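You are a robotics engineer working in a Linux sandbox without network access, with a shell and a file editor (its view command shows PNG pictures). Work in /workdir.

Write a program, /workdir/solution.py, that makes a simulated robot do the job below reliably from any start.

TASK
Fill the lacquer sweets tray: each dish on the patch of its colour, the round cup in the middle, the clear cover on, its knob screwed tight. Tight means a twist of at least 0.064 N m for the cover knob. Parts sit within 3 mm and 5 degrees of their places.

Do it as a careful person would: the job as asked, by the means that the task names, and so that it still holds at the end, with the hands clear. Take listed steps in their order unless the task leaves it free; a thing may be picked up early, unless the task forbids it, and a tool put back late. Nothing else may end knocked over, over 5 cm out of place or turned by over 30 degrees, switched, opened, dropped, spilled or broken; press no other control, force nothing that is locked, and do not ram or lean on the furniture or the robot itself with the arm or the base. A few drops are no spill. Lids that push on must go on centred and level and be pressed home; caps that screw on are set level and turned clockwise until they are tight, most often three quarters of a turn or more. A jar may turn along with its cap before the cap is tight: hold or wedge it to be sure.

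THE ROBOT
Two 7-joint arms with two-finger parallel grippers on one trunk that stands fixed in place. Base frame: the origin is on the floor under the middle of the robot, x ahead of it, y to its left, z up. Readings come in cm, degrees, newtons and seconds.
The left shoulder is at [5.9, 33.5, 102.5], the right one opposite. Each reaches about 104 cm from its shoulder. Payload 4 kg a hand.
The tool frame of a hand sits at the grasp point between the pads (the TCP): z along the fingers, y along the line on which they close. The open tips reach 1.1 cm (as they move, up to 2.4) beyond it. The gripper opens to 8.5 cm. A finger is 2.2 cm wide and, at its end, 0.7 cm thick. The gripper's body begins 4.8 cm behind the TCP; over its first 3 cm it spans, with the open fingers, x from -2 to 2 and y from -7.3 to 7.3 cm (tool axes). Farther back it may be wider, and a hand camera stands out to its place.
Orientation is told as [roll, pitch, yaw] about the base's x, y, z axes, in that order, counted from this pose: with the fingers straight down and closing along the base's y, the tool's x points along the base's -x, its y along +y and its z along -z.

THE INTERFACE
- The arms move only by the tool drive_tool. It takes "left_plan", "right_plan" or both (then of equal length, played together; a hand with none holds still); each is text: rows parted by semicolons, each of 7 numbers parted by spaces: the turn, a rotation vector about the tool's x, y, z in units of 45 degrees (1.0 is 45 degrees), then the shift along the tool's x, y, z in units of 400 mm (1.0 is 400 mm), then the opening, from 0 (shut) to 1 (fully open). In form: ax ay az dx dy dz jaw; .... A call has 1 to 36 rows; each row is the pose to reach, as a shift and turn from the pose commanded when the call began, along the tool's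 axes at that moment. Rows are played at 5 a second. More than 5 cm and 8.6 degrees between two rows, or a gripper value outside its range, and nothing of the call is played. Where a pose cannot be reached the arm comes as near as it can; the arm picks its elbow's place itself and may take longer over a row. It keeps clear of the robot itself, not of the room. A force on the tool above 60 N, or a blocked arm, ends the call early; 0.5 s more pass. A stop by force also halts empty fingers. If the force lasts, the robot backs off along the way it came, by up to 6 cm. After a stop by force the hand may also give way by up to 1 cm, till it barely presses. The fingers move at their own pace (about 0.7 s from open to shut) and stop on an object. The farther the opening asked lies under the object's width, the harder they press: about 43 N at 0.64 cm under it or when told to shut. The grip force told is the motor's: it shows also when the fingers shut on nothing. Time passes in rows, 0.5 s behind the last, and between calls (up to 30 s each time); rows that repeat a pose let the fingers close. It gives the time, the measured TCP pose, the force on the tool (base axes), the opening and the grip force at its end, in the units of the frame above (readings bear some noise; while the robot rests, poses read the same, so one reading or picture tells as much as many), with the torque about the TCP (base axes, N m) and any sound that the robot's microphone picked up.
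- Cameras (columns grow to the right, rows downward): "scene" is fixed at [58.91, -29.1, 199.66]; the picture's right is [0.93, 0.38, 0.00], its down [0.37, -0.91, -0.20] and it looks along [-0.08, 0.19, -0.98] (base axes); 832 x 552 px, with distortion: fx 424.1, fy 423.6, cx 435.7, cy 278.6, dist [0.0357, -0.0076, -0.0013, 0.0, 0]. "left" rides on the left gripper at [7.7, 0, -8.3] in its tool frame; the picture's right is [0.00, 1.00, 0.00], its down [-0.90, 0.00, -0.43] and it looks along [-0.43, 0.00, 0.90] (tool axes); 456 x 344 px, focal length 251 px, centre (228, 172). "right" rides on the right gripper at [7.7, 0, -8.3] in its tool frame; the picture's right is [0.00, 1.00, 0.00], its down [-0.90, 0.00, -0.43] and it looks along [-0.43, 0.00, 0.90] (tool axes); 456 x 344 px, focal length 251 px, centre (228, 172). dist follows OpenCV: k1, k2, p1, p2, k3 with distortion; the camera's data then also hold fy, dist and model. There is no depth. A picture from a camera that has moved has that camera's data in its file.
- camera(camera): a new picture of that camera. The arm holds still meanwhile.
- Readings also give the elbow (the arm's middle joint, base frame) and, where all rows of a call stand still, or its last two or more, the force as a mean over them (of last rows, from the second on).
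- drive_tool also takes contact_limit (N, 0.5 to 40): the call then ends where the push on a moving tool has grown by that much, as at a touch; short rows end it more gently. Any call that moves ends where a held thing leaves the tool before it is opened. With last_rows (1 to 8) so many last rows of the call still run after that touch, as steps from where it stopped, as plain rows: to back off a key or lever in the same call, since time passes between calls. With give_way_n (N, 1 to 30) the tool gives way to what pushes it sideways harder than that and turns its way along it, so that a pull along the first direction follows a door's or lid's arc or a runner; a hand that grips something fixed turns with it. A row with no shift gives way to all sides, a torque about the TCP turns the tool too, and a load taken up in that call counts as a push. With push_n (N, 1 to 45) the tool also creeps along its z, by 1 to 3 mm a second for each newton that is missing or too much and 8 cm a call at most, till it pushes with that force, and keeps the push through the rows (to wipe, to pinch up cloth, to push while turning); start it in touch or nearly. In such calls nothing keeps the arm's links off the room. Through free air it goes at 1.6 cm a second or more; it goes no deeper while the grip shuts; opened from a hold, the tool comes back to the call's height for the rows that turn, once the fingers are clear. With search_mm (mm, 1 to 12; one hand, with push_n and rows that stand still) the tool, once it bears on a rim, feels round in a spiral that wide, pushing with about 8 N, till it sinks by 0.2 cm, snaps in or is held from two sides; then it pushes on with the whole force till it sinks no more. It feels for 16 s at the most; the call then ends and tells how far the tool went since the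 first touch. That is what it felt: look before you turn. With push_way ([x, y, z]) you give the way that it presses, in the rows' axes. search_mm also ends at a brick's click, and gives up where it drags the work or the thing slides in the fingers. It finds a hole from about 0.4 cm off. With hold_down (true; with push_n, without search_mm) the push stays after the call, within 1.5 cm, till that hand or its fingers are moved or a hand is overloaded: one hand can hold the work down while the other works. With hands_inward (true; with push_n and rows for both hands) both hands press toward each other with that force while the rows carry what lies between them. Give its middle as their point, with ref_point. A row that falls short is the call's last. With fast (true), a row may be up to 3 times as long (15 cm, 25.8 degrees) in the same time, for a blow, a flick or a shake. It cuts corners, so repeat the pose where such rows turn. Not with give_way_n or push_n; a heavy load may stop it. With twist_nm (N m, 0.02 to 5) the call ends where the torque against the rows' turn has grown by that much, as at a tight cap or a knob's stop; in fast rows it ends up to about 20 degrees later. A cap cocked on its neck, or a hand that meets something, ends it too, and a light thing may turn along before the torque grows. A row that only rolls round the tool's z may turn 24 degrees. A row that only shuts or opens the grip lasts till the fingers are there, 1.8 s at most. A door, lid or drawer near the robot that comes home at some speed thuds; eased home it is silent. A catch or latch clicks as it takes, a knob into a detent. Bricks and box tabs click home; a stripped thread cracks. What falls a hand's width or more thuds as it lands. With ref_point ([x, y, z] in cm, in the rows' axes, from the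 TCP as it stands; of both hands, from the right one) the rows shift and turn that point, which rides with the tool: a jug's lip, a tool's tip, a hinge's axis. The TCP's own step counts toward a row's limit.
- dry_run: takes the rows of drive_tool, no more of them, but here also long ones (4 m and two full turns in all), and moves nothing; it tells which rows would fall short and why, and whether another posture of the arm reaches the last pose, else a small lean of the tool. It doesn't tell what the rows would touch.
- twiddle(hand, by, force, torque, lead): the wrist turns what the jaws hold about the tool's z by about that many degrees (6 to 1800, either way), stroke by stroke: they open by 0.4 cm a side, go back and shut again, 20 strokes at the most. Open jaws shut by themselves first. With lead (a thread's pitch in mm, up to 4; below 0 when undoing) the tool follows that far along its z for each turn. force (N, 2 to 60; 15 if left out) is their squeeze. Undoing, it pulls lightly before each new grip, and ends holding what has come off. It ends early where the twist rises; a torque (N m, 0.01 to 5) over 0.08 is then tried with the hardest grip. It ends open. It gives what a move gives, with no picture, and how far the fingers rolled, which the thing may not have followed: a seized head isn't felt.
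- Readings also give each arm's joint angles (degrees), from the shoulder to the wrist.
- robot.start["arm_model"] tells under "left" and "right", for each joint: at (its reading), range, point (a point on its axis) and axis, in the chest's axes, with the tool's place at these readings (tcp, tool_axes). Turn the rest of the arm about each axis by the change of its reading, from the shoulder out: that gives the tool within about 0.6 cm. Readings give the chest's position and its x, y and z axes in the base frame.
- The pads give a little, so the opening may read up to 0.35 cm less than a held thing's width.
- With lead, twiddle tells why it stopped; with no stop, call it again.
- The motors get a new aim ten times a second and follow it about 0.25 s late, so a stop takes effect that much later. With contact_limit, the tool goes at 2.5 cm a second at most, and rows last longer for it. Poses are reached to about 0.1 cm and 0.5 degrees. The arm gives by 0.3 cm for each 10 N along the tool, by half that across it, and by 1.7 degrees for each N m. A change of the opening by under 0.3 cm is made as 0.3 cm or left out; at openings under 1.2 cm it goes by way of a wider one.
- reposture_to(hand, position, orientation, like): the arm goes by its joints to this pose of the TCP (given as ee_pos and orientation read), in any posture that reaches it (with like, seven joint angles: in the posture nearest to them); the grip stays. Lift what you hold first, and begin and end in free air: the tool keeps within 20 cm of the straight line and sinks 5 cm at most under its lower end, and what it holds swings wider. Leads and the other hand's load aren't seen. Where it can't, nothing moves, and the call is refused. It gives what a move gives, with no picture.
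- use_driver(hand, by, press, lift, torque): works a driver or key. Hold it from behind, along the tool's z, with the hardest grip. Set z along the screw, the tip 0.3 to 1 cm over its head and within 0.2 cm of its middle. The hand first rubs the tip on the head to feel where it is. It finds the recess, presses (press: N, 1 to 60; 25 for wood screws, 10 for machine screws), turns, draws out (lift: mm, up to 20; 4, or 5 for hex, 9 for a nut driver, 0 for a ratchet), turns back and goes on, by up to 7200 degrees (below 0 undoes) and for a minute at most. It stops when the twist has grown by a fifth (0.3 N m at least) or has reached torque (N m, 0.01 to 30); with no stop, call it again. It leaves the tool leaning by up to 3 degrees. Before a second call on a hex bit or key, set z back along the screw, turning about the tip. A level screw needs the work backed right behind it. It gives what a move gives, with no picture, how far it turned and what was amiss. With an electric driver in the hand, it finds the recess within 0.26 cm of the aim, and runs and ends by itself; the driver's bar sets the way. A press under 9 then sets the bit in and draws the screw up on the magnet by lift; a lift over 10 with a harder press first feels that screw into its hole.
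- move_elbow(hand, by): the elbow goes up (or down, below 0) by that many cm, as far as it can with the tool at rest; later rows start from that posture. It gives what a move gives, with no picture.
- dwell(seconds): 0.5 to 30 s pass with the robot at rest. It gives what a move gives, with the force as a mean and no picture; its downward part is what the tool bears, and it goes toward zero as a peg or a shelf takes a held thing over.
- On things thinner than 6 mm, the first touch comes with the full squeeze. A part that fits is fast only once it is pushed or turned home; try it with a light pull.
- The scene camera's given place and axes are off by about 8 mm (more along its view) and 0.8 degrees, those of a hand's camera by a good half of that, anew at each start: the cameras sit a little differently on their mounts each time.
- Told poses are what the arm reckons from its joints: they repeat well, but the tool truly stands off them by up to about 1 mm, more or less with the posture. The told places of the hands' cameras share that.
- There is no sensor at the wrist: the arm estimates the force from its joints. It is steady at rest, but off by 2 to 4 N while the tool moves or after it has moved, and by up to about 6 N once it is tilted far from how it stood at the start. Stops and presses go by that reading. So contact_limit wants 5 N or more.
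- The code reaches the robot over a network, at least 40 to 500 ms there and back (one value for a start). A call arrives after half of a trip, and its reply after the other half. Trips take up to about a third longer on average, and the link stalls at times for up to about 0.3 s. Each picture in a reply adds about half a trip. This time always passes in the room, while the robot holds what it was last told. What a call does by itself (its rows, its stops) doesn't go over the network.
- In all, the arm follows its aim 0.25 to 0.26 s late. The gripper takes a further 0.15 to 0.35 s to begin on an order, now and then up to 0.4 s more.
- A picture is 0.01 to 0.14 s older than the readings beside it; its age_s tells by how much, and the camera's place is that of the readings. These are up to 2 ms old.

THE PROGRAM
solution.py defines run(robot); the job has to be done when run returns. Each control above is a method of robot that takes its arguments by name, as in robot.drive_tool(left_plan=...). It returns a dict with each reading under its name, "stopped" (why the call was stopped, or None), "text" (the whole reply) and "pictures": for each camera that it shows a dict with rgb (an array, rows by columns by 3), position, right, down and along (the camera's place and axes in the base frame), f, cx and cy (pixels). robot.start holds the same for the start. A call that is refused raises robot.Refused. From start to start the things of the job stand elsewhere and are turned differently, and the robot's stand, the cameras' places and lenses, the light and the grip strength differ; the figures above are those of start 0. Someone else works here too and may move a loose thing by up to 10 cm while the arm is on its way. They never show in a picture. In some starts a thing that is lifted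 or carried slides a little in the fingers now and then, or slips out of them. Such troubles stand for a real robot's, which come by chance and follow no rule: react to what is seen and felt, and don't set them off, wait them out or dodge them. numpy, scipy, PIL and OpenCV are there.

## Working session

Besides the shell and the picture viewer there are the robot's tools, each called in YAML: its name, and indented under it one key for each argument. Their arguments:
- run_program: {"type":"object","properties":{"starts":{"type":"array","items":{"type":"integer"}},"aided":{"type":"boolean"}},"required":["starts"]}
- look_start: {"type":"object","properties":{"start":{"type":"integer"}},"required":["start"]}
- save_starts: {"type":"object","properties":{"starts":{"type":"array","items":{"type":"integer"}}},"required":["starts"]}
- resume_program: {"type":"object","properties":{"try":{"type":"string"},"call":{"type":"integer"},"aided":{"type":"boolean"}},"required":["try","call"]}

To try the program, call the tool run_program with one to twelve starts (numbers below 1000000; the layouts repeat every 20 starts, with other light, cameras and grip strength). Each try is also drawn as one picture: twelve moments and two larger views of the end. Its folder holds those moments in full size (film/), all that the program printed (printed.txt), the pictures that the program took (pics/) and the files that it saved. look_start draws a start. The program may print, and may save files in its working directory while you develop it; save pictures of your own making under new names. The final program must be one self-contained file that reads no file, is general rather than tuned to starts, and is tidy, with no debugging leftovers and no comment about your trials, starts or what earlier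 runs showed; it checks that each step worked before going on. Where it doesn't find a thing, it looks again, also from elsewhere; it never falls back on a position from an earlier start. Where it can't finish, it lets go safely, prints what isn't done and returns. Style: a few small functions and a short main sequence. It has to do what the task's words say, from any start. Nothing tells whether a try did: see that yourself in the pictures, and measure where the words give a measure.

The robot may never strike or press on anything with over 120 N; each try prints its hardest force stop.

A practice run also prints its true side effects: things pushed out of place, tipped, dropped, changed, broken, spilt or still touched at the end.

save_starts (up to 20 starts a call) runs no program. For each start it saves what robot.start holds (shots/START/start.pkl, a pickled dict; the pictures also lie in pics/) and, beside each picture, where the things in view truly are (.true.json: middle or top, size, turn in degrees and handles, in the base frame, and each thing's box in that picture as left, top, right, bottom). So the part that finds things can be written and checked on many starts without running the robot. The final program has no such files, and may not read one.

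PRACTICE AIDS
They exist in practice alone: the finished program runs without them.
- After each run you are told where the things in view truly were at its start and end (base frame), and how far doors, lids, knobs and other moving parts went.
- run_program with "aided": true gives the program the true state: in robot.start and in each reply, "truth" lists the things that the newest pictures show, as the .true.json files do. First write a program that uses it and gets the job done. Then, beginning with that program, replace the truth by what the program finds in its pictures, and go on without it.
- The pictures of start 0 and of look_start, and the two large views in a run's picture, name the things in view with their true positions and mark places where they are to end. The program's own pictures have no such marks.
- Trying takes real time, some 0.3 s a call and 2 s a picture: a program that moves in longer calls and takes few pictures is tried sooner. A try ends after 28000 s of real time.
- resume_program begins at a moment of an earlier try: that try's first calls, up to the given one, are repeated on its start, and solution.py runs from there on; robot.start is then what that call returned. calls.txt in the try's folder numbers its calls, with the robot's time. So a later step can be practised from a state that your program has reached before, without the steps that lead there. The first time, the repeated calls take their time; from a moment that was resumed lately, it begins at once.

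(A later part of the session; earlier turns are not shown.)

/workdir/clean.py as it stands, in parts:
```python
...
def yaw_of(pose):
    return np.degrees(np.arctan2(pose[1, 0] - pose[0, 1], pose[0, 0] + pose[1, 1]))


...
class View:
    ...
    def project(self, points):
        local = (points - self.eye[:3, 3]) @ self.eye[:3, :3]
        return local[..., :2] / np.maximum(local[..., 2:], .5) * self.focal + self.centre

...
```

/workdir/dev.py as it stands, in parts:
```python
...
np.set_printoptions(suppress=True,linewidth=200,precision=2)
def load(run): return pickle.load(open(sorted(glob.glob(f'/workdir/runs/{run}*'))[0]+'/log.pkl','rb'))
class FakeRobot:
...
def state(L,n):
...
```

```bash
cd /workdir; sed -n '/^> tighten/,$p' runs/014_start21/debug.txt | grep -vE "^> turn_knob" | cut -c1-190 | head -120
```

```text
> tighten  cover
> review  cover
  268 t488.0 r n4 (45.70,7.15,99.00 y24.9 t0.1) w21 j7 125.9 jaw 3.96 0.1 F[1.4, -1.1, 2.1] Tz -0.18   
  269 LOOK right
     search tray (45.66,7.21,82.00 y-2.0 t0.0) 0.85
     seated? cover (-0.07,-0.06,0.00 y0.0 t0.0) 0.66
   < review True cov(-0.07,-0.06,0.00 y0.0 t0.0)
> screw  cover 
  270 t492.8 r n20 (40.53,-39.21,107.08 y-32.0 t0.5) w23 j7 106.7 jaw 3.96 0.0 F[0.3, 3.7, 2.9] Tz -0.11   
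  271 t494.2 r n4 (40.05,-44.07,107.92 y-32.0 t0.2) w15 j7 113.6 jaw 3.96 0.1 F[0.9, 1.2, 2.1] Tz 0.05   
  272 t498.6 l n19 (45.75,7.18,95.11 y-16.9 t0.2) w17 j7 163.0 jaw 4.0 0.1 F[-1.0, -1.9, -1.8] Tz -0.14   
  273 LOOK left
     search cover (45.70,7.15,82.80 y-2.0 t0.0) 0.59
  274 t499.6 l n1 (45.83,7.21,95.12 y-16.8 t0.1) w17 j7 163.1 jaw 4.0 0.0 F[-1.6, -1.6, -1.0] Tz -0.19   
  275 t502.8 l n12 (45.73,7.21,91.75 y-16.8 t0.2) w17 j7 163.7 jaw 4.0 0.1 F[-1.7, -0.2, 0.8] Tz 0.01 {'contact_limit': 7}  
  276 t508.0 l n13 (45.70,7.18,91.72 y-76.6 t0.5) w317 j7 -86.0 jaw 4.0 0.0 F[-0.6, 0.1, -0.9] Tz -0.25   
  277 t508.8 l n1 (45.80,7.18,91.73 y-76.8 t0.1) w317 j7 -85.9 jaw 4.0 0.0 F[-2.6, 0.7, 0.3] Tz -0.26   
  278 t510.7 l n1 (45.79,7.17,91.76 y-76.3 t0.2) w317 j7 -86.4 jaw 2.96 32.1 F[0.2, 0.3, -1.1] Tz -0.25   
  279 t512.8 l n29 (45.78,7.18,91.75 y-98.3 t0.2) w295 j7 -67.0 jaw 2.96 32.3 F[-0.9, 0.3, -0.5] Tz -0.13 {'push_n': 14, 'twist_nm': 0.2} stopped in row 6 (left hand): the torque grew by the
   < turn_knob 22.003221450237106
  280 t514.0 l n1 (45.78,7.18,91.75 y-98.3 t0.1) w295 j7 -67.0 jaw 4.0 0.1 F[-0.7, 0.2, -0.5] Tz -0.12   
  281 t515.0 l n2 (45.79,7.14,91.74 y-68.3 t0.0) w325 j7 -93.5 jaw 4.0 0.2 F[-0.1, -0.7, -1.1] Tz -0.16   
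  282 t515.8 l n1 (45.80,7.14,91.76 y-68.5 t0.0) w325 j7 -93.2 jaw 4.0 0.1 F[-0.1, -0.7, -1.1] Tz -0.17   
  283 t517.1 l n1 (45.80,7.14,91.77 y-68.5 t0.0) w325 j7 -93.2 jaw 2.96 26.8 F[-0.2, -0.7, -0.7] Tz -0.16   
  284 t526.0 l n34 (45.78,7.15,91.75 y-128.2 t0.3) w265 j7 -40.3 jaw 2.96 26.5 F[-4.6, -0.7, 14.1] Tz -0.04 {'push_n': 14, 'twist_nm': 0.2}  
  285 t527.7 l n1 (45.77,7.17,91.76 y-128.3 t0.3) w265 j7 -40.4 jaw 4.0 0.1 F[-1.4, -1.3, 0.7] Tz -0.03   
  286 t529.3 l n3 (45.86,7.16,91.13 y-68.0 t0.1) w325 j7 -92.1 jaw 4.0 0.0 F[-1.2, -0.3, -0.3] Tz -0.02   
  287 t530.1 l n1 (45.71,7.12,91.62 y-68.3 t0.3) w325 j7 -92.1 jaw 4.0 0.1 F[-1.1, 0.4, 0.6] Tz -0.07   
  288 t532.0 l n1 (45.72,7.13,91.65 y-68.3 t0.1) w325 j7 -92.1 jaw 2.96 32.2 F[0.5, 0.0, 0.4] Tz -0.08   
  289 t541.0 l n29 (45.81,7.15,91.55 y-8.1 t0.2) w25 j7 161.3 jaw 2.96 32.4 F[0.0, 3.1, 14.6] Tz -0.24 {'push_n': 14, 'twist_nm': 0.2}  
  290 t542.6 l n1 (45.79,7.18,91.56 y-8.1 t0.2) w25 j7 161.3 jaw 4.0 0.1 F[-0.4, 0.1, 0.6] Tz -0.3   
  291 t547.9 l n13 (45.73,7.18,90.77 y-68.0 t0.2) w325 j7 -93.4 jaw 4.0 0.1 F[-0.9, 0.3, 0.1] Tz -0.08   
  292 t548.7 l n1 (45.85,7.17,91.63 y-68.3 t0.1) w325 j7 -93.7 jaw 4.0 0.0 F[0.6, 0.3, -1.0] Tz -0.23   
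  293 t550.8 l n1 (45.84,7.16,91.63 y-68.3 t0.1) w325 j7 -93.7 jaw 2.96 32.3 F[0.5, 0.0, -1.6] Tz -0.26   
  294 t557.3 l n29 (45.78,7.24,91.58 y145.2 t0.1) w179 j7 31.6 jaw 2.96 32.7 F[-1.7, 1.7, 0.9] Tz -0.17 {'push_n': 14, 'twist_nm': 0.2} stopped in row 17 (left hand): the torque grew by the 
   < turn_knob 146.54044430857857
  295 t558.5 l n1 (45.79,7.24,91.59 y145.2 t0.1) w179 j7 31.6 jaw 4.0 0.1 F[-1.1, 1.3, 0.6] Tz -0.2   
  296 t561.5 l n7 (45.89,7.21,91.60 y-64.7 t0.2) w329 j7 -97.0 jaw 4.0 0.1 F[-0.2, -0.4, -1.0] Tz -0.25   
  297 t562.3 l n1 (45.84,7.27,91.58 y-64.9 t0.1) w328 j7 -96.7 jaw 4.0 0.1 F[0.6, -1.0, -1.1] Tz -0.18   
  298 t563.7 l n1 (45.84,7.27,91.60 y-64.9 t0.1) w328 j7 -96.7 jaw 2.96 26.5 F[0.6, -0.9, -0.8] Tz -0.19   
  299 t573.9 l n34 (45.89,7.27,91.57 y-124.5 t0.3) w269 j7 -43.8 jaw 2.96 26.3 F[-0.2, 0.6, 14.7] Tz -0.15 {'push_n': 14, 'twist_nm': 0.2}  
  300 t575.6 l n1 (45.88,7.27,91.57 y-124.5 t0.3) w269 j7 -43.8 jaw 4.0 0.0 F[1.3, 0.8, 1.0] Tz -0.15   
  301 t577.1 l n3 (45.83,7.22,90.82 y-64.4 t0.2) w329 j7 -95.5 jaw 4.0 0.0 F[-1.0, 0.3, -0.2] Tz -0.12   
  302 t578.0 l n1 (45.84,7.25,91.60 y-64.7 t0.1) w329 j7 -95.7 jaw 4.0 0.1 F[-0.4, -0.1, -0.7] Tz -0.18   
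  303 t579.2 l n1 (45.86,7.31,91.58 y-64.7 t0.4) w329 j7 -95.6 jaw 2.96 26.1 F[-1.8, 0.5, -0.9] Tz -0.19   
  304 t587.1 l n29 (45.93,7.23,91.51 y119.4 t0.2) w153 j7 54.9 jaw 2.96 32.2 F[-1.2, -0.9, 2.0] Tz -0.06 {'push_n': 14, 'twist_nm': 0.2} stopped in row 19 (left hand): the torque grew by the
   < turn_knob 175.86607588036483
  305 t588.4 l n1 (45.93,7.23,91.51 y119.4 t0.3) w153 j7 54.9 jaw 4.0 0.0 F[-0.6, -1.6, 1.1] Tz -0.05   
  306 t591.8 l n8 (45.96,7.19,91.50 y-60.3 t0.1) w333 j7 -101.9 jaw 4.0 0.1 F[-0.2, 1.1, -0.1] Tz -0.23   
  307 t592.6 l n1 (45.95,7.19,91.51 y-60.3 t0.1) w333 j7 -101.9 jaw 4.0 0.1 F[-1.4, 0.2, 0.6] Tz -0.26   
  308 t594.4 l n1 (45.97,7.19,91.43 y-60.3 t0.2) w333 j7 -101.8 jaw 2.96 32.3 F[-1.7, 0.1, 2.3] Tz -0.21   
  309 t603.4 l n34 (45.91,7.18,91.31 y-120.3 t0.4) w273 j7 -48.7 jaw 2.96 31.6 F[-7.9, 1.8, 24.5] Tz -0.17 {'push_n': 24, 'twist_nm': 0.2}  
  310 t605.2 l n1 (45.99,7.24,91.31 y-120.3 t0.3) w273 j7 -48.8 jaw 4.0 0.0 F[-0.9, -0.7, 0.3] Tz -0.17   
  311 t606.7 l n3 (45.94,7.24,90.18 y-60.0 t0.3) w333 j7 -100.4 jaw 4.0 0.0 F[-0.8, -1.1, -2.1] Tz -0.16   
  312 t607.5 l n1 (45.98,7.13,91.28 y-60.1 t0.3) w333 j7 -101.1 jaw 4.0 0.0 F[-1.2, 0.3, -0.4] Tz -0.05   
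  313 t609.3 l n1 (45.94,7.20,91.31 y-60.1 t0.3) w333 j7 -101.0 jaw 2.96 32.6 F[0.0, -0.7, 1.1] Tz -0.04   
  314 t618.9 l n29 (45.99,7.22,90.99 y0.2 t0.5) w33 j7 152.9 jaw 2.88 31.6 F[-4.6, 2.5, 21.1] Tz -0.24 {'push_n': 24, 'twist_nm': 0.2}  
  315 t620.5 l n1 (46.00,7.24,91.00 y0.2 t0.4) w33 j7 152.7 jaw 3.96 0.1 F[0.3, -0.5, -1.0] Tz -0.25   
  316 t625.8 l n13 (46.00,7.16,90.03 y-60.2 t0.1) w333 j7 -101.8 jaw 3.96 0.9 F[-1.1, 1.1, 4.3] Tz -0.12   
  317 t626.6 l n1 (45.91,7.28,90.70 y-60.2 t0.3) w333 j7 -102.0 jaw 3.96 0.0 F[0.7, -0.2, 0.1] Tz -0.07   
  318 t627.8 l n1 (45.90,7.26,90.70 y-60.2 t0.4) w333 j7 -102.0 jaw 2.88 29.1 F[-0.2, -1.0, -0.2] Tz -0.06   
  319 t636.9 l n29 (45.86,7.11,90.43 y-0.0 t0.3) w33 j7 150.1 jaw 2.88 28.4 F[-9.2, 3.0, 23.7] Tz -0.13 {'push_n': 24, 'twist_nm': 0.2}  
  320 t638.5 l n1 (45.87,7.13,90.44 y-0.0 t0.4) w33 j7 149.9 jaw 3.92 0.1 F[0.5, -0.8, 0.2] Tz -0.12   
  321 t644.4 l n13 (46.21,7.07,89.96 y-60.2 t0.5) w333 j7 -104.9 jaw 4.16 3.2 F[2.2, -2.4, 14.9] Tz -0.11   
  322 t645.7 l n1 (45.70,7.29,90.07 y-59.9 t0.3) w333 j7 -105.3 jaw 3.92 0.0 F[0.6, -0.7, 0.6] Tz -0.22  stopped in row 1 (left hand): the held thing left the tool; the commanded pose is now
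  323 t647.0 l n1 (45.72,7.33,90.17 y-59.9 t0.1) w333 j7 -105.3 jaw 2.88 28.6 F[2.2, 1.0, 3.2] Tz -0.14   
  324 t648.5 l n29 (45.71,7.29,90.17 y-62.3 t0.2) w331 j7 -103.3 jaw 2.88 29.0 F[-1.5, 1.1, -0.5] Tz -0.27 {'push_n': 24, 'twist_nm': 0.2} stopped in row 5 (left hand): the torque grew by th
   < turn_knob 2.3534335625104745
  325 t649.7 l n1 (45.81,7.31,90.17 y-62.3 t0.2) w331 j7 -103.3 jaw 3.92 0.2 F[-1.9, -0.5, -1.0] Tz -0.18   
  326 t650.5 l n1 (45.81,7.31,90.18 y-62.3 t0.2) w331 j7 -103.3 jaw 3.92 0.2 F[-1.9, -0.5, -0.9] Tz -0.2   
  327 t651.3 l n1 (45.74,7.29,90.75 y-62.3 t0.1) w331 j7 -103.9 jaw 3.92 0.1 F[1.2, 0.7, 0.5] Tz -0.19   
  328 t652.5 l n1 (45.74,7.28,90.74 y-62.3 t0.3) w331 j7 -104.0 jaw 2.88 29.2 F[1.1, 0.9, 0.2] Tz -0.2   
  329 t661.5 l n34 (45.97,7.26,90.62 y-122.2 t0.5) w271 j7 -52.0 jaw 2.88 28.8 F[-2.0, 0.3, 21.8] Tz -0.19 {'push_n': 24, 'twist_nm': 0.2}  
  330 t663.2 l n1 (46.00,7.27,90.62 y-122.2 t0.5) w271 j7 -52.1 jaw 3.92 0.1 F[-1.0, -1.7, 0.4] Tz -0.19   
  331 t664.7 l n3 (45.93,7.24,90.01 y-62.8 t0.8) w330 j7 -97.2 jaw 4.04 1.4 F[2.0, -0.1, 11.8] Tz -0.25   
  332 t665.5 l n1 (45.77,7.29,90.05 y-62.3 t0.5) w331 j7 -97.9 jaw 3.96 0.3 F[1.0, -2.5, 0.7] Tz -0.14   
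  333 t667.5 l n1 (45.78,7.39,90.20 y-62.1 t0.6) w331 j7 -97.9 jaw 2.84 26.1 F[-2.1, 0.3, 4.6] Tz -0.03   
  334 t669.2 l n29 (45.78,7.41,90.19 y-69.5 t0.3) w324 j7 -91.3 jaw 2.84 25.9 F[-0.1, 0.2, 0.4] Tz -0.06 {'push_n': 24, 'twist_nm': 0.2} stopped in row 5 (left hand): the torque grew by the 
   < turn_knob 7.421406473873731
> let_go left
  335 t670.2 l n1 (45.90,7.44,90.18 y-69.5 t0.3) w324 j7 -91.3 jaw 3.92 0.0 F[-0.5, 0.3, -0.3] Tz -0.06   
  336 t671.4 l n3 (45.94,7.45,95.20 y-69.5 t0.3) w324 j7 -93.7 jaw 3.92 0.1 F[-0.9, -0.4, -2.9] Tz -0.22   
   < screw False
!! Trouble: the knob does not come tight
> make_safe 
> find  cover
  337 t673.0 l n5 (45.86,6.97,98.96 y-70.0 t0.2) w324 j7 -96.1 jaw 3.92 0.3 F[-0.7, -1.6, -2.2] Tz -0.21   
  338 LOOK left
     search cover (45.98,7.16,82.80 y-54.7 t0.0) 0.66
> tighten  cover
> review  cover
  339 t674.7 l n4 (45.70,7.18,98.95 y-70.0 t0.2) w323 j7 -95.8 jaw 3.92 0.1 F[-0.8, -0.3, -1.2] Tz -0.16   
  340 LOOK left
     search tray (45.97,7.14,82.00 y-1.8 t0.0) 0.87
     seated? cover (0.00,0.01,0.00 y-0.0 t0.0) 0.69
   < review True cov(0.00,0.01,0.00 y-0.0 t0.0)
> screw  cover 
  341 t676.6 l n5 (45.96,7.12,95.10 y-77.1 t0.1) w316 j7 -87.4 jaw 3.92 0.0 F[0.3, -2.0, -1.6] Tz -0.14   
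  342 LOOK left
     search cover (45.98,7.13,82.80 y-1.8 t0.0) 0.64
  343 t677.6 l n1 (45.95,7.12,95.13 y-77.1 t0.1) w316 j7 -87.4 jaw 3.92 0.0 F[0.4, -2.0, -1.6] Tz -0.12   
  344 t680.6 l n12 (45.98,7.13,91.73 y-77.0 t0.1) w316 j7 -85.5 jaw 3.92 0.1 F[-0.4, 0.1, 0.7] Tz 0.02 {'contact_limit': 7}  
  345 t681.4 l n1 (45.99,7.12,91.77 y-77.1 t0.1) w316 j7 -85.5 jaw 3.92 0.1 F[-0.4, 0.0, 0.7] Tz 0.03   
  346 t682.2 l n1 (45.99,7.12,91.77 y-77.1 t0.1) w316 j7 -85.5 jaw 3.92 0.1 F[-0.5, 0.1, 0.8] Tz 0.04   
  347 t683.6 l n1 (45.99,7.12,91.77 y-77.1 t0.1) w316 j7 -85.5 jaw 2.96 26.2 F[-0.4, -0.1, 0.9] Tz 0.03   
  348 t692.3 l n29 (46.15,7.10,91.38 y14.3 t0.3) w48 j7 141.4 jaw 2.88 30.0 F[-0.8, -0.1, -1.0] Tz -0.17 {'push_n': 14, 'twist_nm': 0.2} stopped in row 27 (left hand): the torque grew by the
   < turn_knob 268.68502002819514
  349 t693.5 l n1 (46.15,7.10,91.38 y14.3 t0.3) w48 j7 141.4 jaw 3.96 0.0 F[-0.8, -0.5, -0.9] Tz -0.17   
  350 t698.3 l n12 (46.16,7.06,91.40 y-75.7 t0.5) w318 j7 -86.0 jaw 3.96 0.0 F[0.2, 0.1, 0.2] Tz -0.12   
  351 t699.1 l n1 (46.17,7.11,91.35 y-75.7 t0.2) w318 j7 -86.1 jaw 3.96 0.0 F[-1.3, -1.8, 0.2] Tz -0.17   
  352 t700.3 l n1 (46.15,7.10,91.37 y-75.7 t0.3) w318 j7 -86.1 jaw 2.88 28.9 F[-1.2, -2.3, -0.4] Tz -0.21   
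  353 t701.9 l n34 (46.13,7.08,91.34 y-76.3 t0.5) w317 j7 -85.6 jaw 2.92 29.7 F[-1.6, 0.5, 0.4] Tz -0.19 {'push_n': 14, 'twist_nm': 0.2} stopped in row 6 (left hand): the torque grew by the 
   < turn_knob 0.5675841915941078
> let_go left
  354 t703.1 l n1 (46.16,7.09,91.34 y-76.8 t0.5) w316 j7 -85.1 jaw 3.96 0.0 F[-0.6, -0.4, -0.6] Tz -0.15   
  355 t704.3 l n3 (46.16,7.12,96.37 y-76.8 t0.5) w316 j7 -87.6 jaw 3.96 0.1 F[-0.4, -0.9, -3.9] Tz -0.13   
   < screw True
> review  cover
  356 t706.0 l n5 (45.99,7.11,98.97 y-76.8 t0.2) w317 j7 -89.5 jaw 3.96 0.2 F[1.5, 0.4, -1.6] Tz -0.05   
  357 LOOK left
```

```bash
cd /workdir; grep -l twiddle *.py runs/*/solution.py; grep -n -i -A3 twiddle runs/00*/printed.txt | cut -c1-400 | head -30; grep -nE "^> (bring|start_knob|tighten|screw|set_aside)|< lower|< review|hold|!!|seated" runs/014_start24/debug.txt | cut -c1-150
```

```text
ex2.py
runs/004_start5/solution.py
runs/005_start5/solution.py
119:> bring  yellow dish
121:!! Trouble: the fingers did not get round the yellow dish
145:> bring  yellow dish
166:     hold (-0.02,0.03,-3.56 y-90.1 t0.1) -> (0.01,0.02,-3.62 y-90.3 t0.1) [ 0.16  0.03 -0.26]
171:   < lower 1.5840801863061529
174:     hold (0.01,0.02,-3.62 y-90.3 t0.1) -> (0.00,0.05,-3.60 y-90.1 t0.6) [0.1  0.6  0.18]
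179:   < lower 0.02193107222353774
188:     seated? yellow dish (0.01,0.05,0.00 y0.2 t0.0) 0.97
189:   < review True yel(0.01,0.05,0.00 y0.2 t0.0)
190:> bring  purple dish
205:     hold (0.02,0.00,-3.55 y90.0 t0.0) -> (0.13,0.01,-3.65 y89.3 t1.0) [-0.65  0.73 -0.68]
210:   < lower 1.5508878980856906
213:     hold (0.13,0.01,-3.65 y89.3 t1.0) -> (0.11,0.01,-3.62 y89.2 t0.9) [ 0.09  0.02 -0.09]
218:   < lower 0.0008989001868826563
227:     seated? purple dish (-0.07,0.04,0.00 y-0.9 t0.0) 0.72
228:   < review True pur(-0.07,0.04,0.00 y-0.9 t0.0)
229:> bring  green dish
242:> set_aside  right left
248:     hold (0.03,0.01,-3.58 y-90.0 t0.2) -> (0.07,-0.03,-3.67 y-89.4 t0.3) [ 0.38 -0.38  0.64]
253:   < lower -0.037053960206051784
276:     hold (0.06,0.05,-3.58 y89.7 t0.2) -> (0.11,0.02,-3.65 y89.1 t0.7) [-0.65  0.57 -0.69]
281:   < lower 1.5912134015623565
284:     hold (0.11,0.02,-3.65 y89.1 t0.7) -> (0.09,0.04,-3.64 y89.4 t0.3) [ 0.35 -0.58  0.33]
289:   < lower -0.025235528621593062
298:     seated? green dish (-0.10,0.03,0.00 y-0.1 t0.0) 0.78
299:   < review True gre(-0.10,0.03,0.00 y-0.1 t0.0)
300:> bring  red dish
311:!! Trouble: the red dish slipped out of the fingers
318:> bring  red dish
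334:     hold (-0.04,-0.04,-3.57 y90.3 t0.1) -> (0.03,0.00,-3.65 y90.0 t0.7) [-0.07  0.66 -0.31]
339:   < lower 1.5240921731382002
342:     hold (0.03,0.00,-3.65 y90.0 t0.7) -> (0.06,0.02,-3.67 y89.9 t0.3) [-0.17 -0.35 -0.01]
347:   < lower -0.08326334439954053
356:     seated? red dish (-0.04,0.01,0.00 y-0.9 t0.0) 0.96
357:   < review True red(-0.04,0.01,0.00 y-0.9 t0.0)
358:> bring  pink dish
373:     hold (-0.10,-0.02,-3.62 y-90.1 t0.0) -> (0.00,0.05,-3.67 y-90.5 t1.0) [ 0.47  0.83 -0.4 ]
378:   < lower 1.6250865684941544
381:     hold (0.00,0.05,-3.67 y-90.5 t1.0) -> (-0.04,0.06,-3.63 y-90.4 t1.0) [-0.18  0.14  0.1 ]
386:   < lower -0.014071366135084418
395:     seated? pink dish (-0.05,0.03,0.00 y-0.1 t0.0) 0.91
396:   < review True pin(-0.05,0.03,0.00 y-0.1 t0.0)
397:> bring  blue dish
413:     hold (-0.03,-0.08,-3.55 y89.9 t0.1) -> (0.26,0.01,-3.68 y88.0 t0.9) [-0.33  0.65 -1.88]
418:   < lower 1.6031268082003152
421:     hold (0.26,0.01,-3.68 y88.0 t0.9) -> (1.19,0.06,-4.34 y85.1 t10.4) [-9.52  2.31 -2.93]
426:   < lower -0.3278990763705991
434:     hold (1.19,0.06,-4.34 y85.1 t10.4) -> (0.28,0.02,-3.71 y88.1 t0.8) [ 9.43 -2.55  3.  ]
439:   < lower 1.5354357975315196
442:     hold (0.28,0.02,-3.71 y88.1 t0.8) -> (1.19,0.04,-4.32 y85.0 t11.1) [-9.85  3.33 -3.13]
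447:   < lower -0.3134017568416283
455:     hold (1.19,0.04,-4.32 y85.0 t11.1) -> (0.32,0.02,-3.74 y88.0 t1.1) [ 9.53 -3.17  3.06]
460:   < lower 1.5153436193807721
463:     hold (0.32,0.02,-3.74 y88.0 t1.1) -> (0.51,-0.01,-3.99 y85.8 t1.5) [ 0.14  0.6  -2.19]
468:   < lower -0.04958053820156749
477:     seated? blue dish (-0.06,0.07,0.00 y-0.4 t0.0) 0.94
478:   < review True blu(-0.06,0.07,0.00 y-0.4 t0.0)
479:> bring  cup
492:> set_aside  right left
497:     hold (-0.08,0.04,-5.15 y0.3 t0.2) -> (-0.07,-0.00,-5.16 y0.3 t0.3) [ 0.2   0.34 -0.  ]
502:   < lower 0.007930492465575867
523:     hold (-0.01,0.06,-5.21 y-45.2 t0.2) -> (0.00,0.03,-5.25 y-45.2 t0.2) [-0.36  0.18 -0.  ]
528:   < lower 1.5688489295029484
531:     hold (0.00,0.03,-5.25 y-45.2 t0.2) -> (0.02,0.02,-5.24 y-45.2 t0.1) [ 0.08 -0.2  -0.  ]
536:   < lower -0.031946237386733856
545:     seated? cup (0.02,-0.04,0.00 y0.0 t0.0) 0.98
546:   < review True cup(0.02,-0.04,0.00 y0.0 t0.0)
551:     seated? yellow dish (0.02,0.03,0.00 y0.3 t0.0) 0.72
552:     seated? purple dish (0.03,0.12,0.00 y0.6 t0.0) 0.92
553:     seated? green dish (-0.12,0.01,0.00 y-0.1 t0.0) 0.91
554:     seated? red dish (-0.08,0.04,0.00 y-0.4 t0.0) 1.00
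555:     seated? pink dish (-0.04,-0.02,0.00 y-0.5 t0.0) 1.00
556:     seated? blue dish (-0.02,0.08,0.00 y0.1 t0.0) 0.98
557:     seated? cup (0.03,-0.05,0.00 y0.0 t0.0) 1.00
558:   < review True yel(0.02,0.03,0.00 y0.3 t0.0) pur(0.03,0.12,0.00 y0.6 t0.0) gre(-0.12,0.01,0.00 y-0.1 t0.0) red(-0.08,0.04,0.00 y-0.4 t0.0) pin(-
559:> start_knob  knob
575:!! Trouble: the knob slipped out of the fingers
589:> start_knob  knob
711:!! Trouble: the fingers did not get round the knob
717:> start_knob  knob
817:!! Trouble: the fingers did not get round the knob
823:> start_knob  knob
895:!! Trouble: the fingers did not get round the knob
901:> start_knob  knob
994:!! Trouble: the fingers did not get round the knob
995:!! Not done, gave up on the knob. Not in place: cover. The knob is not known to be tight.
```

View /workdir/runs/014_start24/film.png

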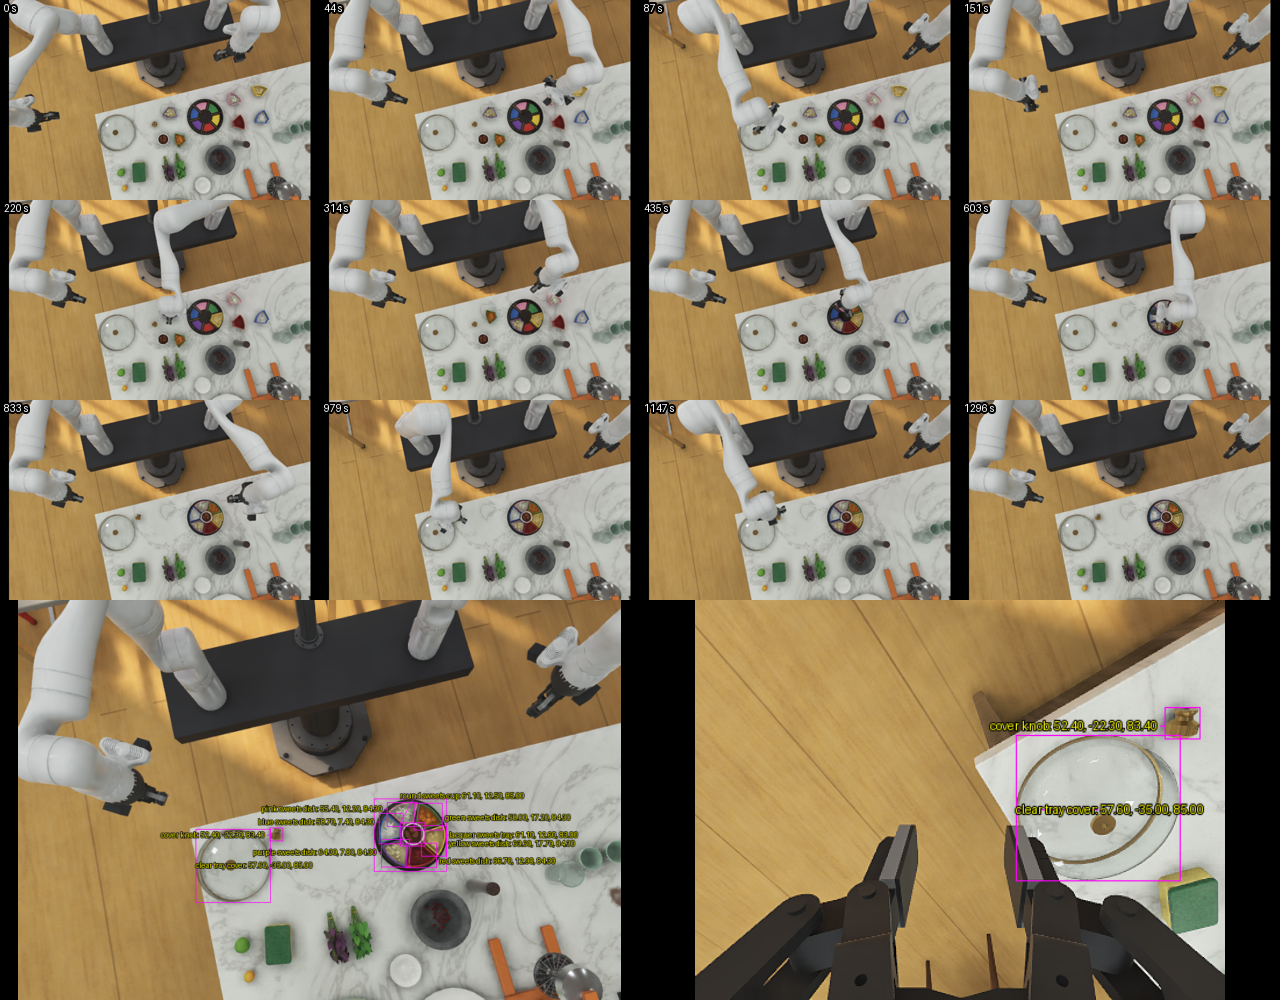

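```bash
cd /workdir; f=runs/014_start24/debug.txt; sed -n '1,8p;50,145p' $f | grep -v "None 0.00" | cut -c1-170; echo ...; sed -n '300,318p;559,606p' $f | cut -c1-200
```

```text
     search tray (59.83,12.92,82.00 y1.4 t0.0) 0.50
> calibrate  left
  1 t6.3 r n20 (40.02,-44.01,108.03 y104.7 t0.2) w238 j7 -54.9 jaw 8.52 0.1 F[0.0, 1.0, -1.9] Tz -0.11   
  2 t11.2 r n20 (39.98,-44.05,108.00 y-106.1 t0.2) w89 j7 93.0 jaw 8.52 0.1 F[1.3, -0.6, 0.3] Tz 0.04   
  3 t14.3 r n11 (40.03,-44.01,108.00 y-32.3 t0.1) w15 j7 165.9 jaw 8.52 0.1 F[0.1, 0.2, 0.2] Tz 0.08   
  4 t17.7 l n12 (56.83,17.92,100.94 y-6.9 t0.0) w10 j7 163.7 jaw 8.52 0.0 F[0.1, -1.6, 3.7] Tz 0.16   
  5 LOOK left
     search tray (60.31,12.90,82.00 y1.4 t0.0) 0.37
  28 t80.0 r n8 (58.25,5.95,101.05 y-153.2 t0.1) w190 j7 -9.9 jaw 8.52 0.1 F[0.5, 0.5, -1.6] Tz 0.03   
  29 LOOK right
     search tray (61.14,12.75,82.00 y1.1 t0.0) 0.45
     fit tray (61.08,12.80,81.60 y1.1 t0.4) 1.00
   mount [-7.53 -0.06  8.83] [112.64 112.99  26.04] tray (60.59,12.62,82.00 y1.3 t0.0) True
  30 t86.8 r n20 (54.05,-24.02,104.11 y-138.6 t0.1) w150 j7 30.2 jaw 8.52 0.0 F[0.8, -1.0, 0.2] Tz -0.07   
  31 t88.6 r n4 (54.02,-24.00,104.00 y-118.9 t0.1) w130 j7 48.3 jaw 8.52 0.1 F[-0.2, 0.0, -0.4] Tz 0.11   
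  32 LOOK right
  33 t94.2 r n20 (39.98,-44.01,108.05 y-82.4 t0.2) w65 j7 115.7 jaw 8.52 0.0 F[-0.2, 0.6, -0.6] Tz 0.02   
  34 t96.8 r n8 (39.98,-44.02,108.05 y-32.0 t0.0) w15 j7 165.8 jaw 8.52 0.1 F[0.7, 0.1, -1.4] Tz -0.04   
  35 LOOK right
     search red dish (68.07,28.29,82.00 y87.0 t0.0) 0.59
     search red dish (68.02,28.44,82.00 y88.2 t0.0) 1.00
     search red dish (67.98,28.43,82.00 y89.0 t0.0) 0.75
     search red dish (21.35,-47.71,82.00 y-173.3 t0.0) 0.30
     search yellow dish (54.27,44.34,82.00 y-74.7 t0.0) 0.68
     search yellow dish (54.78,44.18,82.00 y155.0 t0.0) 0.68
     search yellow dish (54.41,44.04,82.00 y155.4 t0.0) 0.50
     search yellow dish (65.50,-86.55,82.00 y-80.0 t0.0) 0.03
     search yellow dish (76.76,-26.52,82.00 y-45.2 t0.0) 0.28
     search yellow dish (78.89,-28.16,81.97 y57.9 t18.4) 0.70
     search green dish (55.52,18.56,82.00 y122.6 t0.0) 0.24
     search green dish (56.80,18.76,82.80 y1.4 t0.0) 0.35
     search green dish (54.47,22.66,82.00 y33.0 t0.0) 0.03
     search green dish (74.87,-27.49,82.00 y111.7 t0.0) 0.03
     search green dish (79.93,-27.78,82.00 y-120.0 t0.0) 0.00
     search pink dish (55.50,29.47,82.00 y122.5 t0.0) 0.65
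     search pink dish (55.49,29.49,82.00 y122.3 t0.0) 0.78
     search pink dish (55.48,29.42,82.00 y122.6 t0.0) 0.77
     search blue dish (56.04,4.45,82.80 y156.7 t0.0) 0.09
     search blue dish (68.82,41.33,82.00 y-139.4 t0.0) 0.97
     search blue dish (62.30,45.02,82.00 y48.0 t0.0) 0.03
     search purple dish (53.85,-5.23,82.00 y-21.8 t0.0) 0.65
     search cup (66.79,-12.01,82.00 y0.0 t0.0) 0.57
     search cup (66.33,27.90,82.00 y0.0 t0.0) 0.23
     search cup (66.66,29.04,82.00 y0.0 t0.0) 0.26
     search cup (62.29,-31.00,82.00 y0.0 t0.0) 0.10
     search cup (49.60,-11.72,82.00 y0.0 t0.0) 0.11
     search cup (57.32,-33.89,82.00 y0.0 t0.0) 0.08
     search cover (70.61,17.61,82.00 y0.0 t0.0) 0.09
     search cover (43.09,10.18,82.00 y0.0 t0.0) 0.04
     search cover (38.55,77.03,82.00 y0.0 t0.0) 0.08
     search cover (57.65,-34.83,82.00 y0.0 t0.0) 0.94
     search cover (57.48,-34.89,82.00 y0.0 t0.0) 0.82
     search cover (57.58,-34.85,82.00 y0.0 t0.0) 0.89
     search knob (37.14,-5.42,82.00 y0.0 t0.0) 0.22
     search knob (21.30,53.04,82.00 y0.0 t0.0) 0.37
     search knob (39.12,81.52,82.00 y0.0 t0.0) 0.15
     search knob (84.51,-72.09,82.00 y0.0 t0.0) 0.26
     search knob (58.12,-14.65,82.00 y0.0 t0.0) 1.00
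     search knob (81.33,-45.98,82.00 y0.0 t0.0) 0.03
> find  green dish
  36 t113.3 l n13 (44.98,21.97,105.94 y3.6 t0.1) w20 j7 162.3 jaw 8.52 0.0 F[-0.1, 0.5, 2.2] Tz 0.21   
  37 LOOK left
     search green dish (69.02,-4.00,82.00 y-88.9 t0.0) 0.52
> bring  yellow dish
> pick  right yellow dish
!! Trouble: the fingers did not get round the yellow dish
> make_safe 
> find  yellow dish
  38 t117.8 l n13 (40.00,44.01,108.04 y32.4 t0.3) w15 j7 168.3 jaw 8.52 0.1 F[-0.8, -1.1, 1.5] Tz -0.01   
  39 t122.5 r n18 (71.28,-28.71,100.97 y-10.9 t0.3) w15 j7 163.6 jaw 6.64 0.1 F[-0.7, -0.9, -1.0] Tz -0.05   
  40 t124.3 r n2 (72.35,-28.65,98.89 y-10.9 t0.3) w15 j7 163.7 jaw 6.6 0.1 F[-0.3, 0.4, 0.3] Tz -0.04 {'contact_limit': 10}  
  41 LOOK right
     search yellow dish (77.11,-28.73,82.00 y49.7 t0.0) 0.21
  42 t127.3 r n6 (69.66,-28.84,104.05 y-10.9 t0.1) w15 j7 163.6 jaw 6.64 0.1 F[-0.4, 0.4, -0.4] Tz -0.04   
  43 LOOK right
     search yellow dish (77.17,-28.83,82.00 y49.7 t0.0) 0.20
  44 t133.3 r n20 (71.87,-28.68,99.96 y-131.0 t0.4) w135 j7 46.5 jaw 6.64 0.1 F[0.2, 1.0, -1.0] Tz -0.12   
  45 t134.4 r n1 (71.87,-28.67,99.95 y-130.8 t0.2) w135 j7 46.7 jaw 6.64 0.1 F[0.4, 1.3, -0.8] Tz -0.03   
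  46 LOOK right
     search yellow dish (64.97,-34.34,82.00 y-7.1 t0.0) 0.25
  47 t140.4 r n20 (71.84,-28.73,100.05 y109.2 t0.1) w255 j7 -70.1 jaw 6.64 0.2 F[-0.7, 0.4, 0.0] Tz 0.12   
  48 LOOK right
     search yellow dish (80.59,-34.11,82.00 y-160.5 t0.0) 0.30
  49 t146.5 r n20 (40.01,-44.11,108.00 y118.1 t0.2) w225 j7 -39.5 jaw 6.64 0.1 F[0.8, -0.3, -1.6] Tz -0.02   
  50 t151.5 r n20 (40.01,-44.06,108.00 y-92.0 t0.2) w75 j7 108.4 jaw 6.64 0.1 F[-1.2, -0.2, -0.9] Tz -0.02   
  51 t154.2 r n9 (40.01,-44.06,107.95 y-32.0 t0.1) w15 j7 167.6 jaw 6.64 0.1 F[-0.9, 0.9, 0.4] Tz 0.03   
  52 t157.8 l n13 (44.98,22.00,105.99 y3.4 t0.2) w20 j7 162.5 jaw 8.52 0.1 F[0.3, 1.0, 1.4] Tz 0.04   
  53 LOOK left
     search yellow dish (54.43,44.15,82.00 y155.1 t0.0) 0.61
> bring  yellow dish
...
> bring  red dish
> pick  left red dish
  140 t357.3 l n18 (68.00,28.46,88.40 y-1.6 t0.2) w3 j7 172.3 jaw 6.6 0.0 F[-0.2, -1.1, 1.8] Tz 0.09   
  141 LOOK left
     search red dish (67.99,28.49,82.00 y88.1 t0.0) 1.00
  142 t359.1 l n1 (68.00,28.46,88.42 y-2.1 t0.2) w3 j7 172.7 jaw 6.6 0.0 F[0.7, -0.3, 0.3] Tz 0.05   
  143 t362.1 l n10 (68.02,28.52,85.54 y-2.1 t0.2) w3 j7 170.4 jaw 6.6 0.1 F[-0.3, -0.2, 4.6] Tz 0.21 {'contact_limit': 7}  
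  144 t363.6 l n1 (68.02,28.51,85.61 y-2.1 t0.3) w3 j7 170.4 jaw 5.68 24.4 F[0.0, 0.0, 4.7] Tz 0.19   
  145 t364.7 l n1 (67.99,28.51,87.01 y-2.1 t0.2) w3 j7 170.6 jaw 5.68 24.5 F[-0.5, 1.0, 0.1] Tz 0.1   
> set_on  left tray 
  146 t366.4 l n2 (68.00,28.53,90.61 y-2.1 t0.2) w3 j7 171.0 jaw 4.72 0.0 F[-0.3, 1.3, 1.1] Tz 0.19  stopped in row 2 (left hand): the held thing left the tool; the commanded pose is now the measured 
!! Trouble: the red dish slipped out of the fingers
> make_safe 
  147 t368.0 l n3 (67.96,28.58,95.58 y-2.1 t0.2) w2 j7 171.6 jaw 4.72 0.1 F[0.1, -0.7, 2.2] Tz 0.21   
> find  red dish
  148 t369.9 l n5 (67.96,28.51,99.01 y0.5 t0.2) w5 j7 169.7 jaw 4.72 0.0 F[0.1, 0.1, 2.2] Tz 0.07   
  149 LOOK left
     search red dish (67.88,26.94,82.00 y77.5 t0.0) 1.00
> bring  red dish
> start_knob  knob
> pick  right knob
  269 t623.0 l n20 (40.01,43.93,108.18 y83.5 t0.3) w67 j7 118.1 jaw 6.84 0.1 F[-0.7, 2.2, 1.8] Tz 0.18   
  270 t625.5 l n8 (40.03,43.94,108.05 y32.0 t0.1) w15 j7 169.0 jaw 6.84 0.1 F[-0.6, -0.9, 1.8] Tz 0.05   
  271 t630.7 r n20 (47.80,-31.13,100.36 y-95.8 t0.1) w99 j7 82.9 jaw 3.96 0.1 F[0.6, 0.7, -0.9] Tz 0.07   
  272 t633.4 r n9 (58.08,-14.64,90.94 y-75.2 t0.4) w95 j7 84.3 jaw 3.96 0.0 F[-1.1, 1.0, -0.8] Tz -0.01   
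  273 t635.2 r n2 (58.10,-14.73,88.70 y-75.2 t0.3) w95 j7 84.3 jaw 3.96 0.1 F[-0.8, 0.2, 1.7] Tz 0.17 {'contact_limit': 10}  
  274 LOOK right
     search knob (58.07,-14.56,82.00 y0.0 t0.0) 0.90
  275 t637.1 r n1 (58.13,-14.64,88.75 y-74.8 t0.1) w95 j7 84.9 jaw 3.96 0.0 F[-0.7, -0.6, 0.8] Tz 0.08   
  276 t640.4 r n12 (58.04,-14.61,85.37 y-74.8 t0.2) w95 j7 84.6 jaw 3.96 0.0 F[1.0, 1.5, 1.1] Tz 0.03 {'contact_limit': 7}  
  277 t642.2 r n1 (58.08,-14.59,85.47 y-74.9 t0.1) w95 j7 84.3 jaw 3.0 21.6 F[-0.1, 1.4, 1.9] Tz 0.0   
  278 t643.5 r n1 (58.07,-14.60,86.97 y-74.9 t0.1) w95 j7 84.3 jaw 3.0 21.3 F[0.8, 0.9, -1.5] Tz -0.09   
> set_on  right cover  
  279 t644.9 r n2 (58.03,-14.61,89.50 y-74.8 t0.1) w95 j7 84.3 jaw 3.0 21.1 F[0.8, 0.5, -3.2] Tz -0.01   
  280 t646.6 r n20 (57.90,-23.20,91.47 y-84.1 t0.3) w95 j7 86.0 jaw 2.04 0.0 F[-0.3, 1.2, -0.1] Tz 0.03  stopped in row 5 (right hand): the held thing left the tool; the commanded pose is now the meas
!! Trouble: the knob slipped out of the fingers
> make_safe 
  281 t648.1 r n3 (57.88,-23.22,96.50 y-84.0 t0.3) w95 j7 85.8 jaw 2.04 0.1 F[0.5, 0.7, -1.1] Tz -0.05   
> find  knob
  282 t650.0 r n5 (57.87,-23.18,98.99 y-84.0 t0.2) w95 j7 85.7 jaw 2.04 0.3 F[-1.2, 0.7, -1.9] Tz 0.01   
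  283 LOOK right
     search knob (52.31,-22.09,82.00 y0.0 t0.0) 0.42
  284 t652.9 r n6 (57.88,-23.18,103.99 y-84.0 t0.2) w95 j7 85.6 jaw 2.04 0.0 F[0.5, 1.1, -1.6] Tz -0.01   
  285 LOOK right
     search knob (52.33,-22.00,82.00 y0.0 t0.0) 0.40
  286 t658.5 r n20 (57.99,-23.11,100.03 y155.9 t0.1) w215 j7 -23.4 jaw 2.04 0.1 F[-0.7, 0.4, -0.9] Tz 0.04   
  287 t659.5 r n1 (57.95,-23.13,100.00 y156.0 t0.2) w215 j7 -23.2 jaw 2.04 0.0 F[-0.7, 0.4, -0.9] Tz 0.03   
  288 LOOK right
     search knob (52.71,-22.28,82.00 y0.0 t0.0) 0.50
> start_knob  knob
> pick  right knob
  289 t663.8 r n13 (52.69,-22.25,88.88 y119.9 t0.1) w254 j7 -52.1 jaw 3.96 0.1 F[0.0, -1.2, -0.8] Tz 0.02   
  290 LOOK right
     search knob (52.26,-22.31,82.00 y0.0 t0.0) 0.37
> find  knob
  291 t667.0 r n8 (52.67,-22.31,99.00 y120.0 t0.1) w253 j7 -55.8 jaw 3.96 0.2 F[0.5, 1.0, -2.2] Tz 0.01   
  292 LOOK right
     search knob (52.25,-22.29,82.00 y0.0 t0.0) 0.48
  293 t669.9 r n6 (52.74,-22.29,104.00 y120.0 t0.2) w253 j7 -57.9 jaw 3.96 0.0 F[-0.1, 1.1, -1.7] Tz -0.07   
  294 LOOK right
     search knob (52.21,-22.23,82.00 y0.0 t0.0) 0.57
  295 t673.7 r n11 (52.23,-22.26,88.83 y135.0 t0.2) w239 j7 -39.0 jaw 3.96 0.1 F[-0.1, 1.3, 0.8] Tz 0.01   
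  296 LOOK right
     search knob (52.28,-22.27,82.00 y0.0 t0.0) 0.36
> find  knob
  297 t676.9 r n8 (52.19,-22.22,99.00 y134.9 t0.2) w239 j7 -43.7 jaw 3.96 0.0 F[0.4, 0.5, -1.4] Tz -0.01   
  298 LOOK right
```

```bash
cd /workdir; cat ex2.py | sed -n '/def run/,$p' | head -70; cut -c1-300 runs/005_start5/printed.txt | tail -20
```

```text
def run(robot):
    R = Arm(robot, 'right')
    kx,ky=52.9,-25.47; cx,cy=55.5,-42.88
    R.go([kx,ky,92],[0,0,0],jaw=.55); r=R.look()
    kx,ky,_=[t for t in r['truth'] if t['name']=='cover knob'][0]['centre']; ky-=.07; O=[0,0,-108]
    R.go([kx,ky,92],O,jaw=.55); r=R.look()
    R.go([kx,ky,85.5],O,step=1.5,hold=2); R.go([kx,ky,85.5],O,hold=1); R.look()
    short(R.go([kx,ky,85.5],O,jaw=0,hold=3)); R.look()
    R.go([kx,ky,93.5],O,step=2); R.look(); O=[0,0,0]
    R.go([cx,cy,93.5],O,step=2,hold=2); R.look()
    R.go([cx,cy,92],O,step=2,hold=2); R.look()
    short(R.go([cx,cy,90],O,step=.1,contact_limit=5)); R.look()
    R.r=robot.drive_tool(right_plan=';'.join(['0 0 0 0 0 0 0']*10),push_n=8); short(R.r); R.look()
    for k in range(8):
        R.r=robot.drive_tool(right_plan=';'.join(f'0 0 {(i+1)*10/45:.4f} 0 0 0 0' for i in range(4)),push_n=8); short(R.r)
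        if R.r['stopped']: break
    R.look()
    for k in range(3):
        R.r=robot.twiddle(hand='right',by=720,force=15,torque=0.075,lead=0.8); short(R.r); R.look()
    pickle.dump(R.log, open('log.pkl','wb'))
right go [ 52.9  -25.47  85.5 ] [0, 0, -108] -> [52.87, -25.53, 85.61] [0.4, 0.1, -107.9] [-6.6, 36.8, -24.1, 96.5, 18.7, 50.3, 46.9] F [1.2, -1.9, 0.8] w 4.72 None [] t 9.8
right go [ 52.9  -25.47  85.5 ] [0, 0, -108] -> [52.94, -25.39, 85.45] [-0.4, 0.3, -107.9] [-6.8, 37.5, -24.3, 95.7, 18.2, 51.1, 47.4] F [0.9, -1.9, 1.2] w 2.88 None [] t 11.7
   >> t: 11.7 | ee_pos: [52.94, -25.39, 85.45] | orientation: [-0.4, 0.3, -107.9] | ft_force: [0.9, -1.9, 1.2] | mean force: [1.06, -1.99, 1.18] | wrist_torque: [0.31, 0.1, -0.01] | width: 2.88 | grasp_force: 43.3
right go [ 52.9  -25.47  93.5 ] [0, 0, -108] -> [52.83, -25.48, 93.57] [0.1, -0.1, -108.4] [-7.9, 30.9, -26.3, 89.8, 14.9, 62.8, 49.6] F [0.9, -0.5, -1.0] w 2.88 None [] t 13.7
right go [ 55.5  -42.88  93.5 ] [0, 0, 0] -> [55.61, -42.91, 93.46] [-0.1, -0.1, -0.2] [-40.5, 42.7, -53.5, 82.8, 35.1, 71.9, 163.4] F [0.4, -0.4, -0.4] w 2.88 None [] t 17.9
right go [ 55.5  -42.88  92.  ] [0, 0, 0] -> [55.44, -42.83, 92.0] [-0.1, -0.2, 0.3] [-40.5, 43.5, -53.0, 84.6, 35.9, 69.8, 162.9] F [1.0, -0.9, -0.5] w 2.88 None [] t 19.6
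right go [ 55.5  -42.88  90.  ] [0, 0, 0] -> [55.49, -42.85, 91.27] [-0.3, 0.1, 0.3] [-40.1, 44.0, -52.5, 84.8, 36.4, 69.2, 162.6] F [1.2, -0.2, 0.7] w 2.88 stopped in row 11 (right hand): the force on the tool changed by as much as was asked; the commanded pose now lies on the row's line, as far al
   >> t: 22.8 | ee_pos: [55.49, -42.85, 91.27] | orientation: [-0.3, 0.1, 0.3] | ft_force: [1.2, -0.2, 0.7] | wrist_torque: [-0.05, 0.24, -0.01] | width: 2.88 | grasp_force: 43.9 | stopped in row 11 (right hand): the force on the tool changed by as much as was asked; the commanded pose now lies on t
   >> t: 25.8 | ee_pos: [55.5, -42.85, 91.27] | orientation: [-0.3, 0.1, 0.3] | ft_force: [-0.7, -0.9, 6.9] | mean force: [-0.72, -0.38, 7.31] | wrist_torque: [-0.03, 0.15, -0.03] | width: 2.88 | grasp_force: 43.9
   >> t: 28.0 | ee_pos: [55.52, -42.83, 91.25] | orientation: [-0.1, 0.1, -39.8] | ft_force: [-1.3, -2.2, 8.0] | wrist_torque: [0.09, 0.17, 0.0] | width: 2.88 | grasp_force: 44.1
   >> t: 29.8 | ee_pos: [55.54, -42.81, 91.24] | orientation: [-0.1, 0.0, -79.8] | ft_force: [-2.2, -2.6, 10.3] | wrist_torque: [0.41, 0.15, 0.1] | width: 2.88 | grasp_force: 43.7
   >> t: 31.5 | ee_pos: [55.56, -42.82, 91.25] | orientation: [0.0, 0.0, -119.6] | ft_force: [-0.4, -1.3, 6.2] | wrist_torque: [0.22, 0.0, 0.08] | width: 2.88 | grasp_force: 43.8
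   >> t: 33.2 | ee_pos: [55.58, -42.84, 91.24] | orientation: [0.0, 0.1, -159.8] | ft_force: [0.1, -1.9, 8.5] | wrist_torque: [0.28, 0.16, 0.07] | width: 2.88 | grasp_force: 43.6
   >> t: 35.0 | ee_pos: [55.58, -42.87, 91.23] | orientation: [-0.1, 0.1, 160.2] | ft_force: [1.4, 0.5, 8.7] | wrist_torque: [-0.1, 0.46, 0.05] | width: 2.88 | grasp_force: 44.0
   >> t: 36.8 | ee_pos: [55.58, -42.91, 91.21] | orientation: [-0.1, 0.1, 120.5] | ft_force: [-2.8, -1.2, 5.9] | wrist_torque: [0.2, 0.01, 0.06] | width: 2.88 | grasp_force: 44.1
   >> t: 38.5 | ee_pos: [55.55, -42.92, 91.19] | orientation: [-0.1, 0.0, 80.2] | ft_force: [-2.8, -1.4, 8.0] | wrist_torque: [0.26, 0.04, 0.07] | width: 2.88 | grasp_force: 44.0
   >> t: 40.2 | ee_pos: [55.53, -42.91, 91.18] | orientation: [-0.1, -0.2, 40.1] | ft_force: [-3.0, -0.7, 6.2] | wrist_torque: [0.18, -0.06, 0.16] | width: 2.88 | grasp_force: 43.6
   >> t: 100.3 | ee_pos: [55.43, -42.9, 91.06] | orientation: [0.4, -1.0, 40.0] | ft_force: [0.6, -0.5, 0.9] | mean force: [0.46, -0.48, 0.92] | wrist_torque: [0.07, 0.16, -0.01] | width: 4.25 | grasp_force: 0.1 | fingers rolled: 720.0 | strokes: 5
   >> t: 161.3 | ee_pos: [55.5, -42.88, 91.5] | orientation: [-0.3, -0.9, 39.8] | ft_force: [-0.5, -1.0, 0.7] | mean force: [-0.43, -0.75, 1.17] | wrist_torque: [0.12, -0.11, 0.12] | width: 4.28 | grasp_force: 0.0 | fingers rolled: 720.0 | strokes: 5
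   >> t: 225.5 | ee_pos: [55.51, -42.89, 91.69] | orientation: [0.1, -0.6, -35.5] | ft_force: [-0.8, -0.2, 0.1] | mean force: [-0.67, -0.27, -0.09] | wrist_torque: [0.05, -0.06, 0.0] | width: 4.28 | grasp_force: 0.1 | fingers rolled: 611.0 | strokes: 6
```

```bash
cd /workdir; sed -i "s#sorted(glob.glob(f'/workdir/runs/{run}\*'))\[0\]#sorted(glob.glob(f'/workdir/runs/{run}*'))[0]#" dev.py; python - <<'EOF'
from dev import *
L=load('014_start24'); ims=[]
ns=[k['n'] for k in L['looks'] if k['n']>=283]
for n in ns:
    t,v,k=state(L,n); p=np.array([52.4,-22.3,83.4])
    if norm(v.eye[:3,3]-p)>19: continue
    c=v.project(p).astype(int); im=k['pic']['rgb'][c[1]-45:c[1]+45,c[0]-45:c[0]+45,::-1]
    if im.shape[:2]==(90,90):
        im=cv2.resize(im,None,fx=3.5,fy=3.5,interpolation=cv2.INTER_CUBIC); cv2.putText(im,f"{n} y{yaw_of(k['hand']):.0f}",(5,18),0,.6,(0,0,255),2); ims.append((round(yaw_of(k['hand'])/25),im))
ims=list(dict(ims).values())[:10]
while len(ims)%5: ims.append(0*ims[0])
cv2.imwrite('v/s.png',np.vstack([np.hstack(ims[i:i+5]) for i in range(0,len(ims),5)]))
EOF
```

```text
(no output)
```

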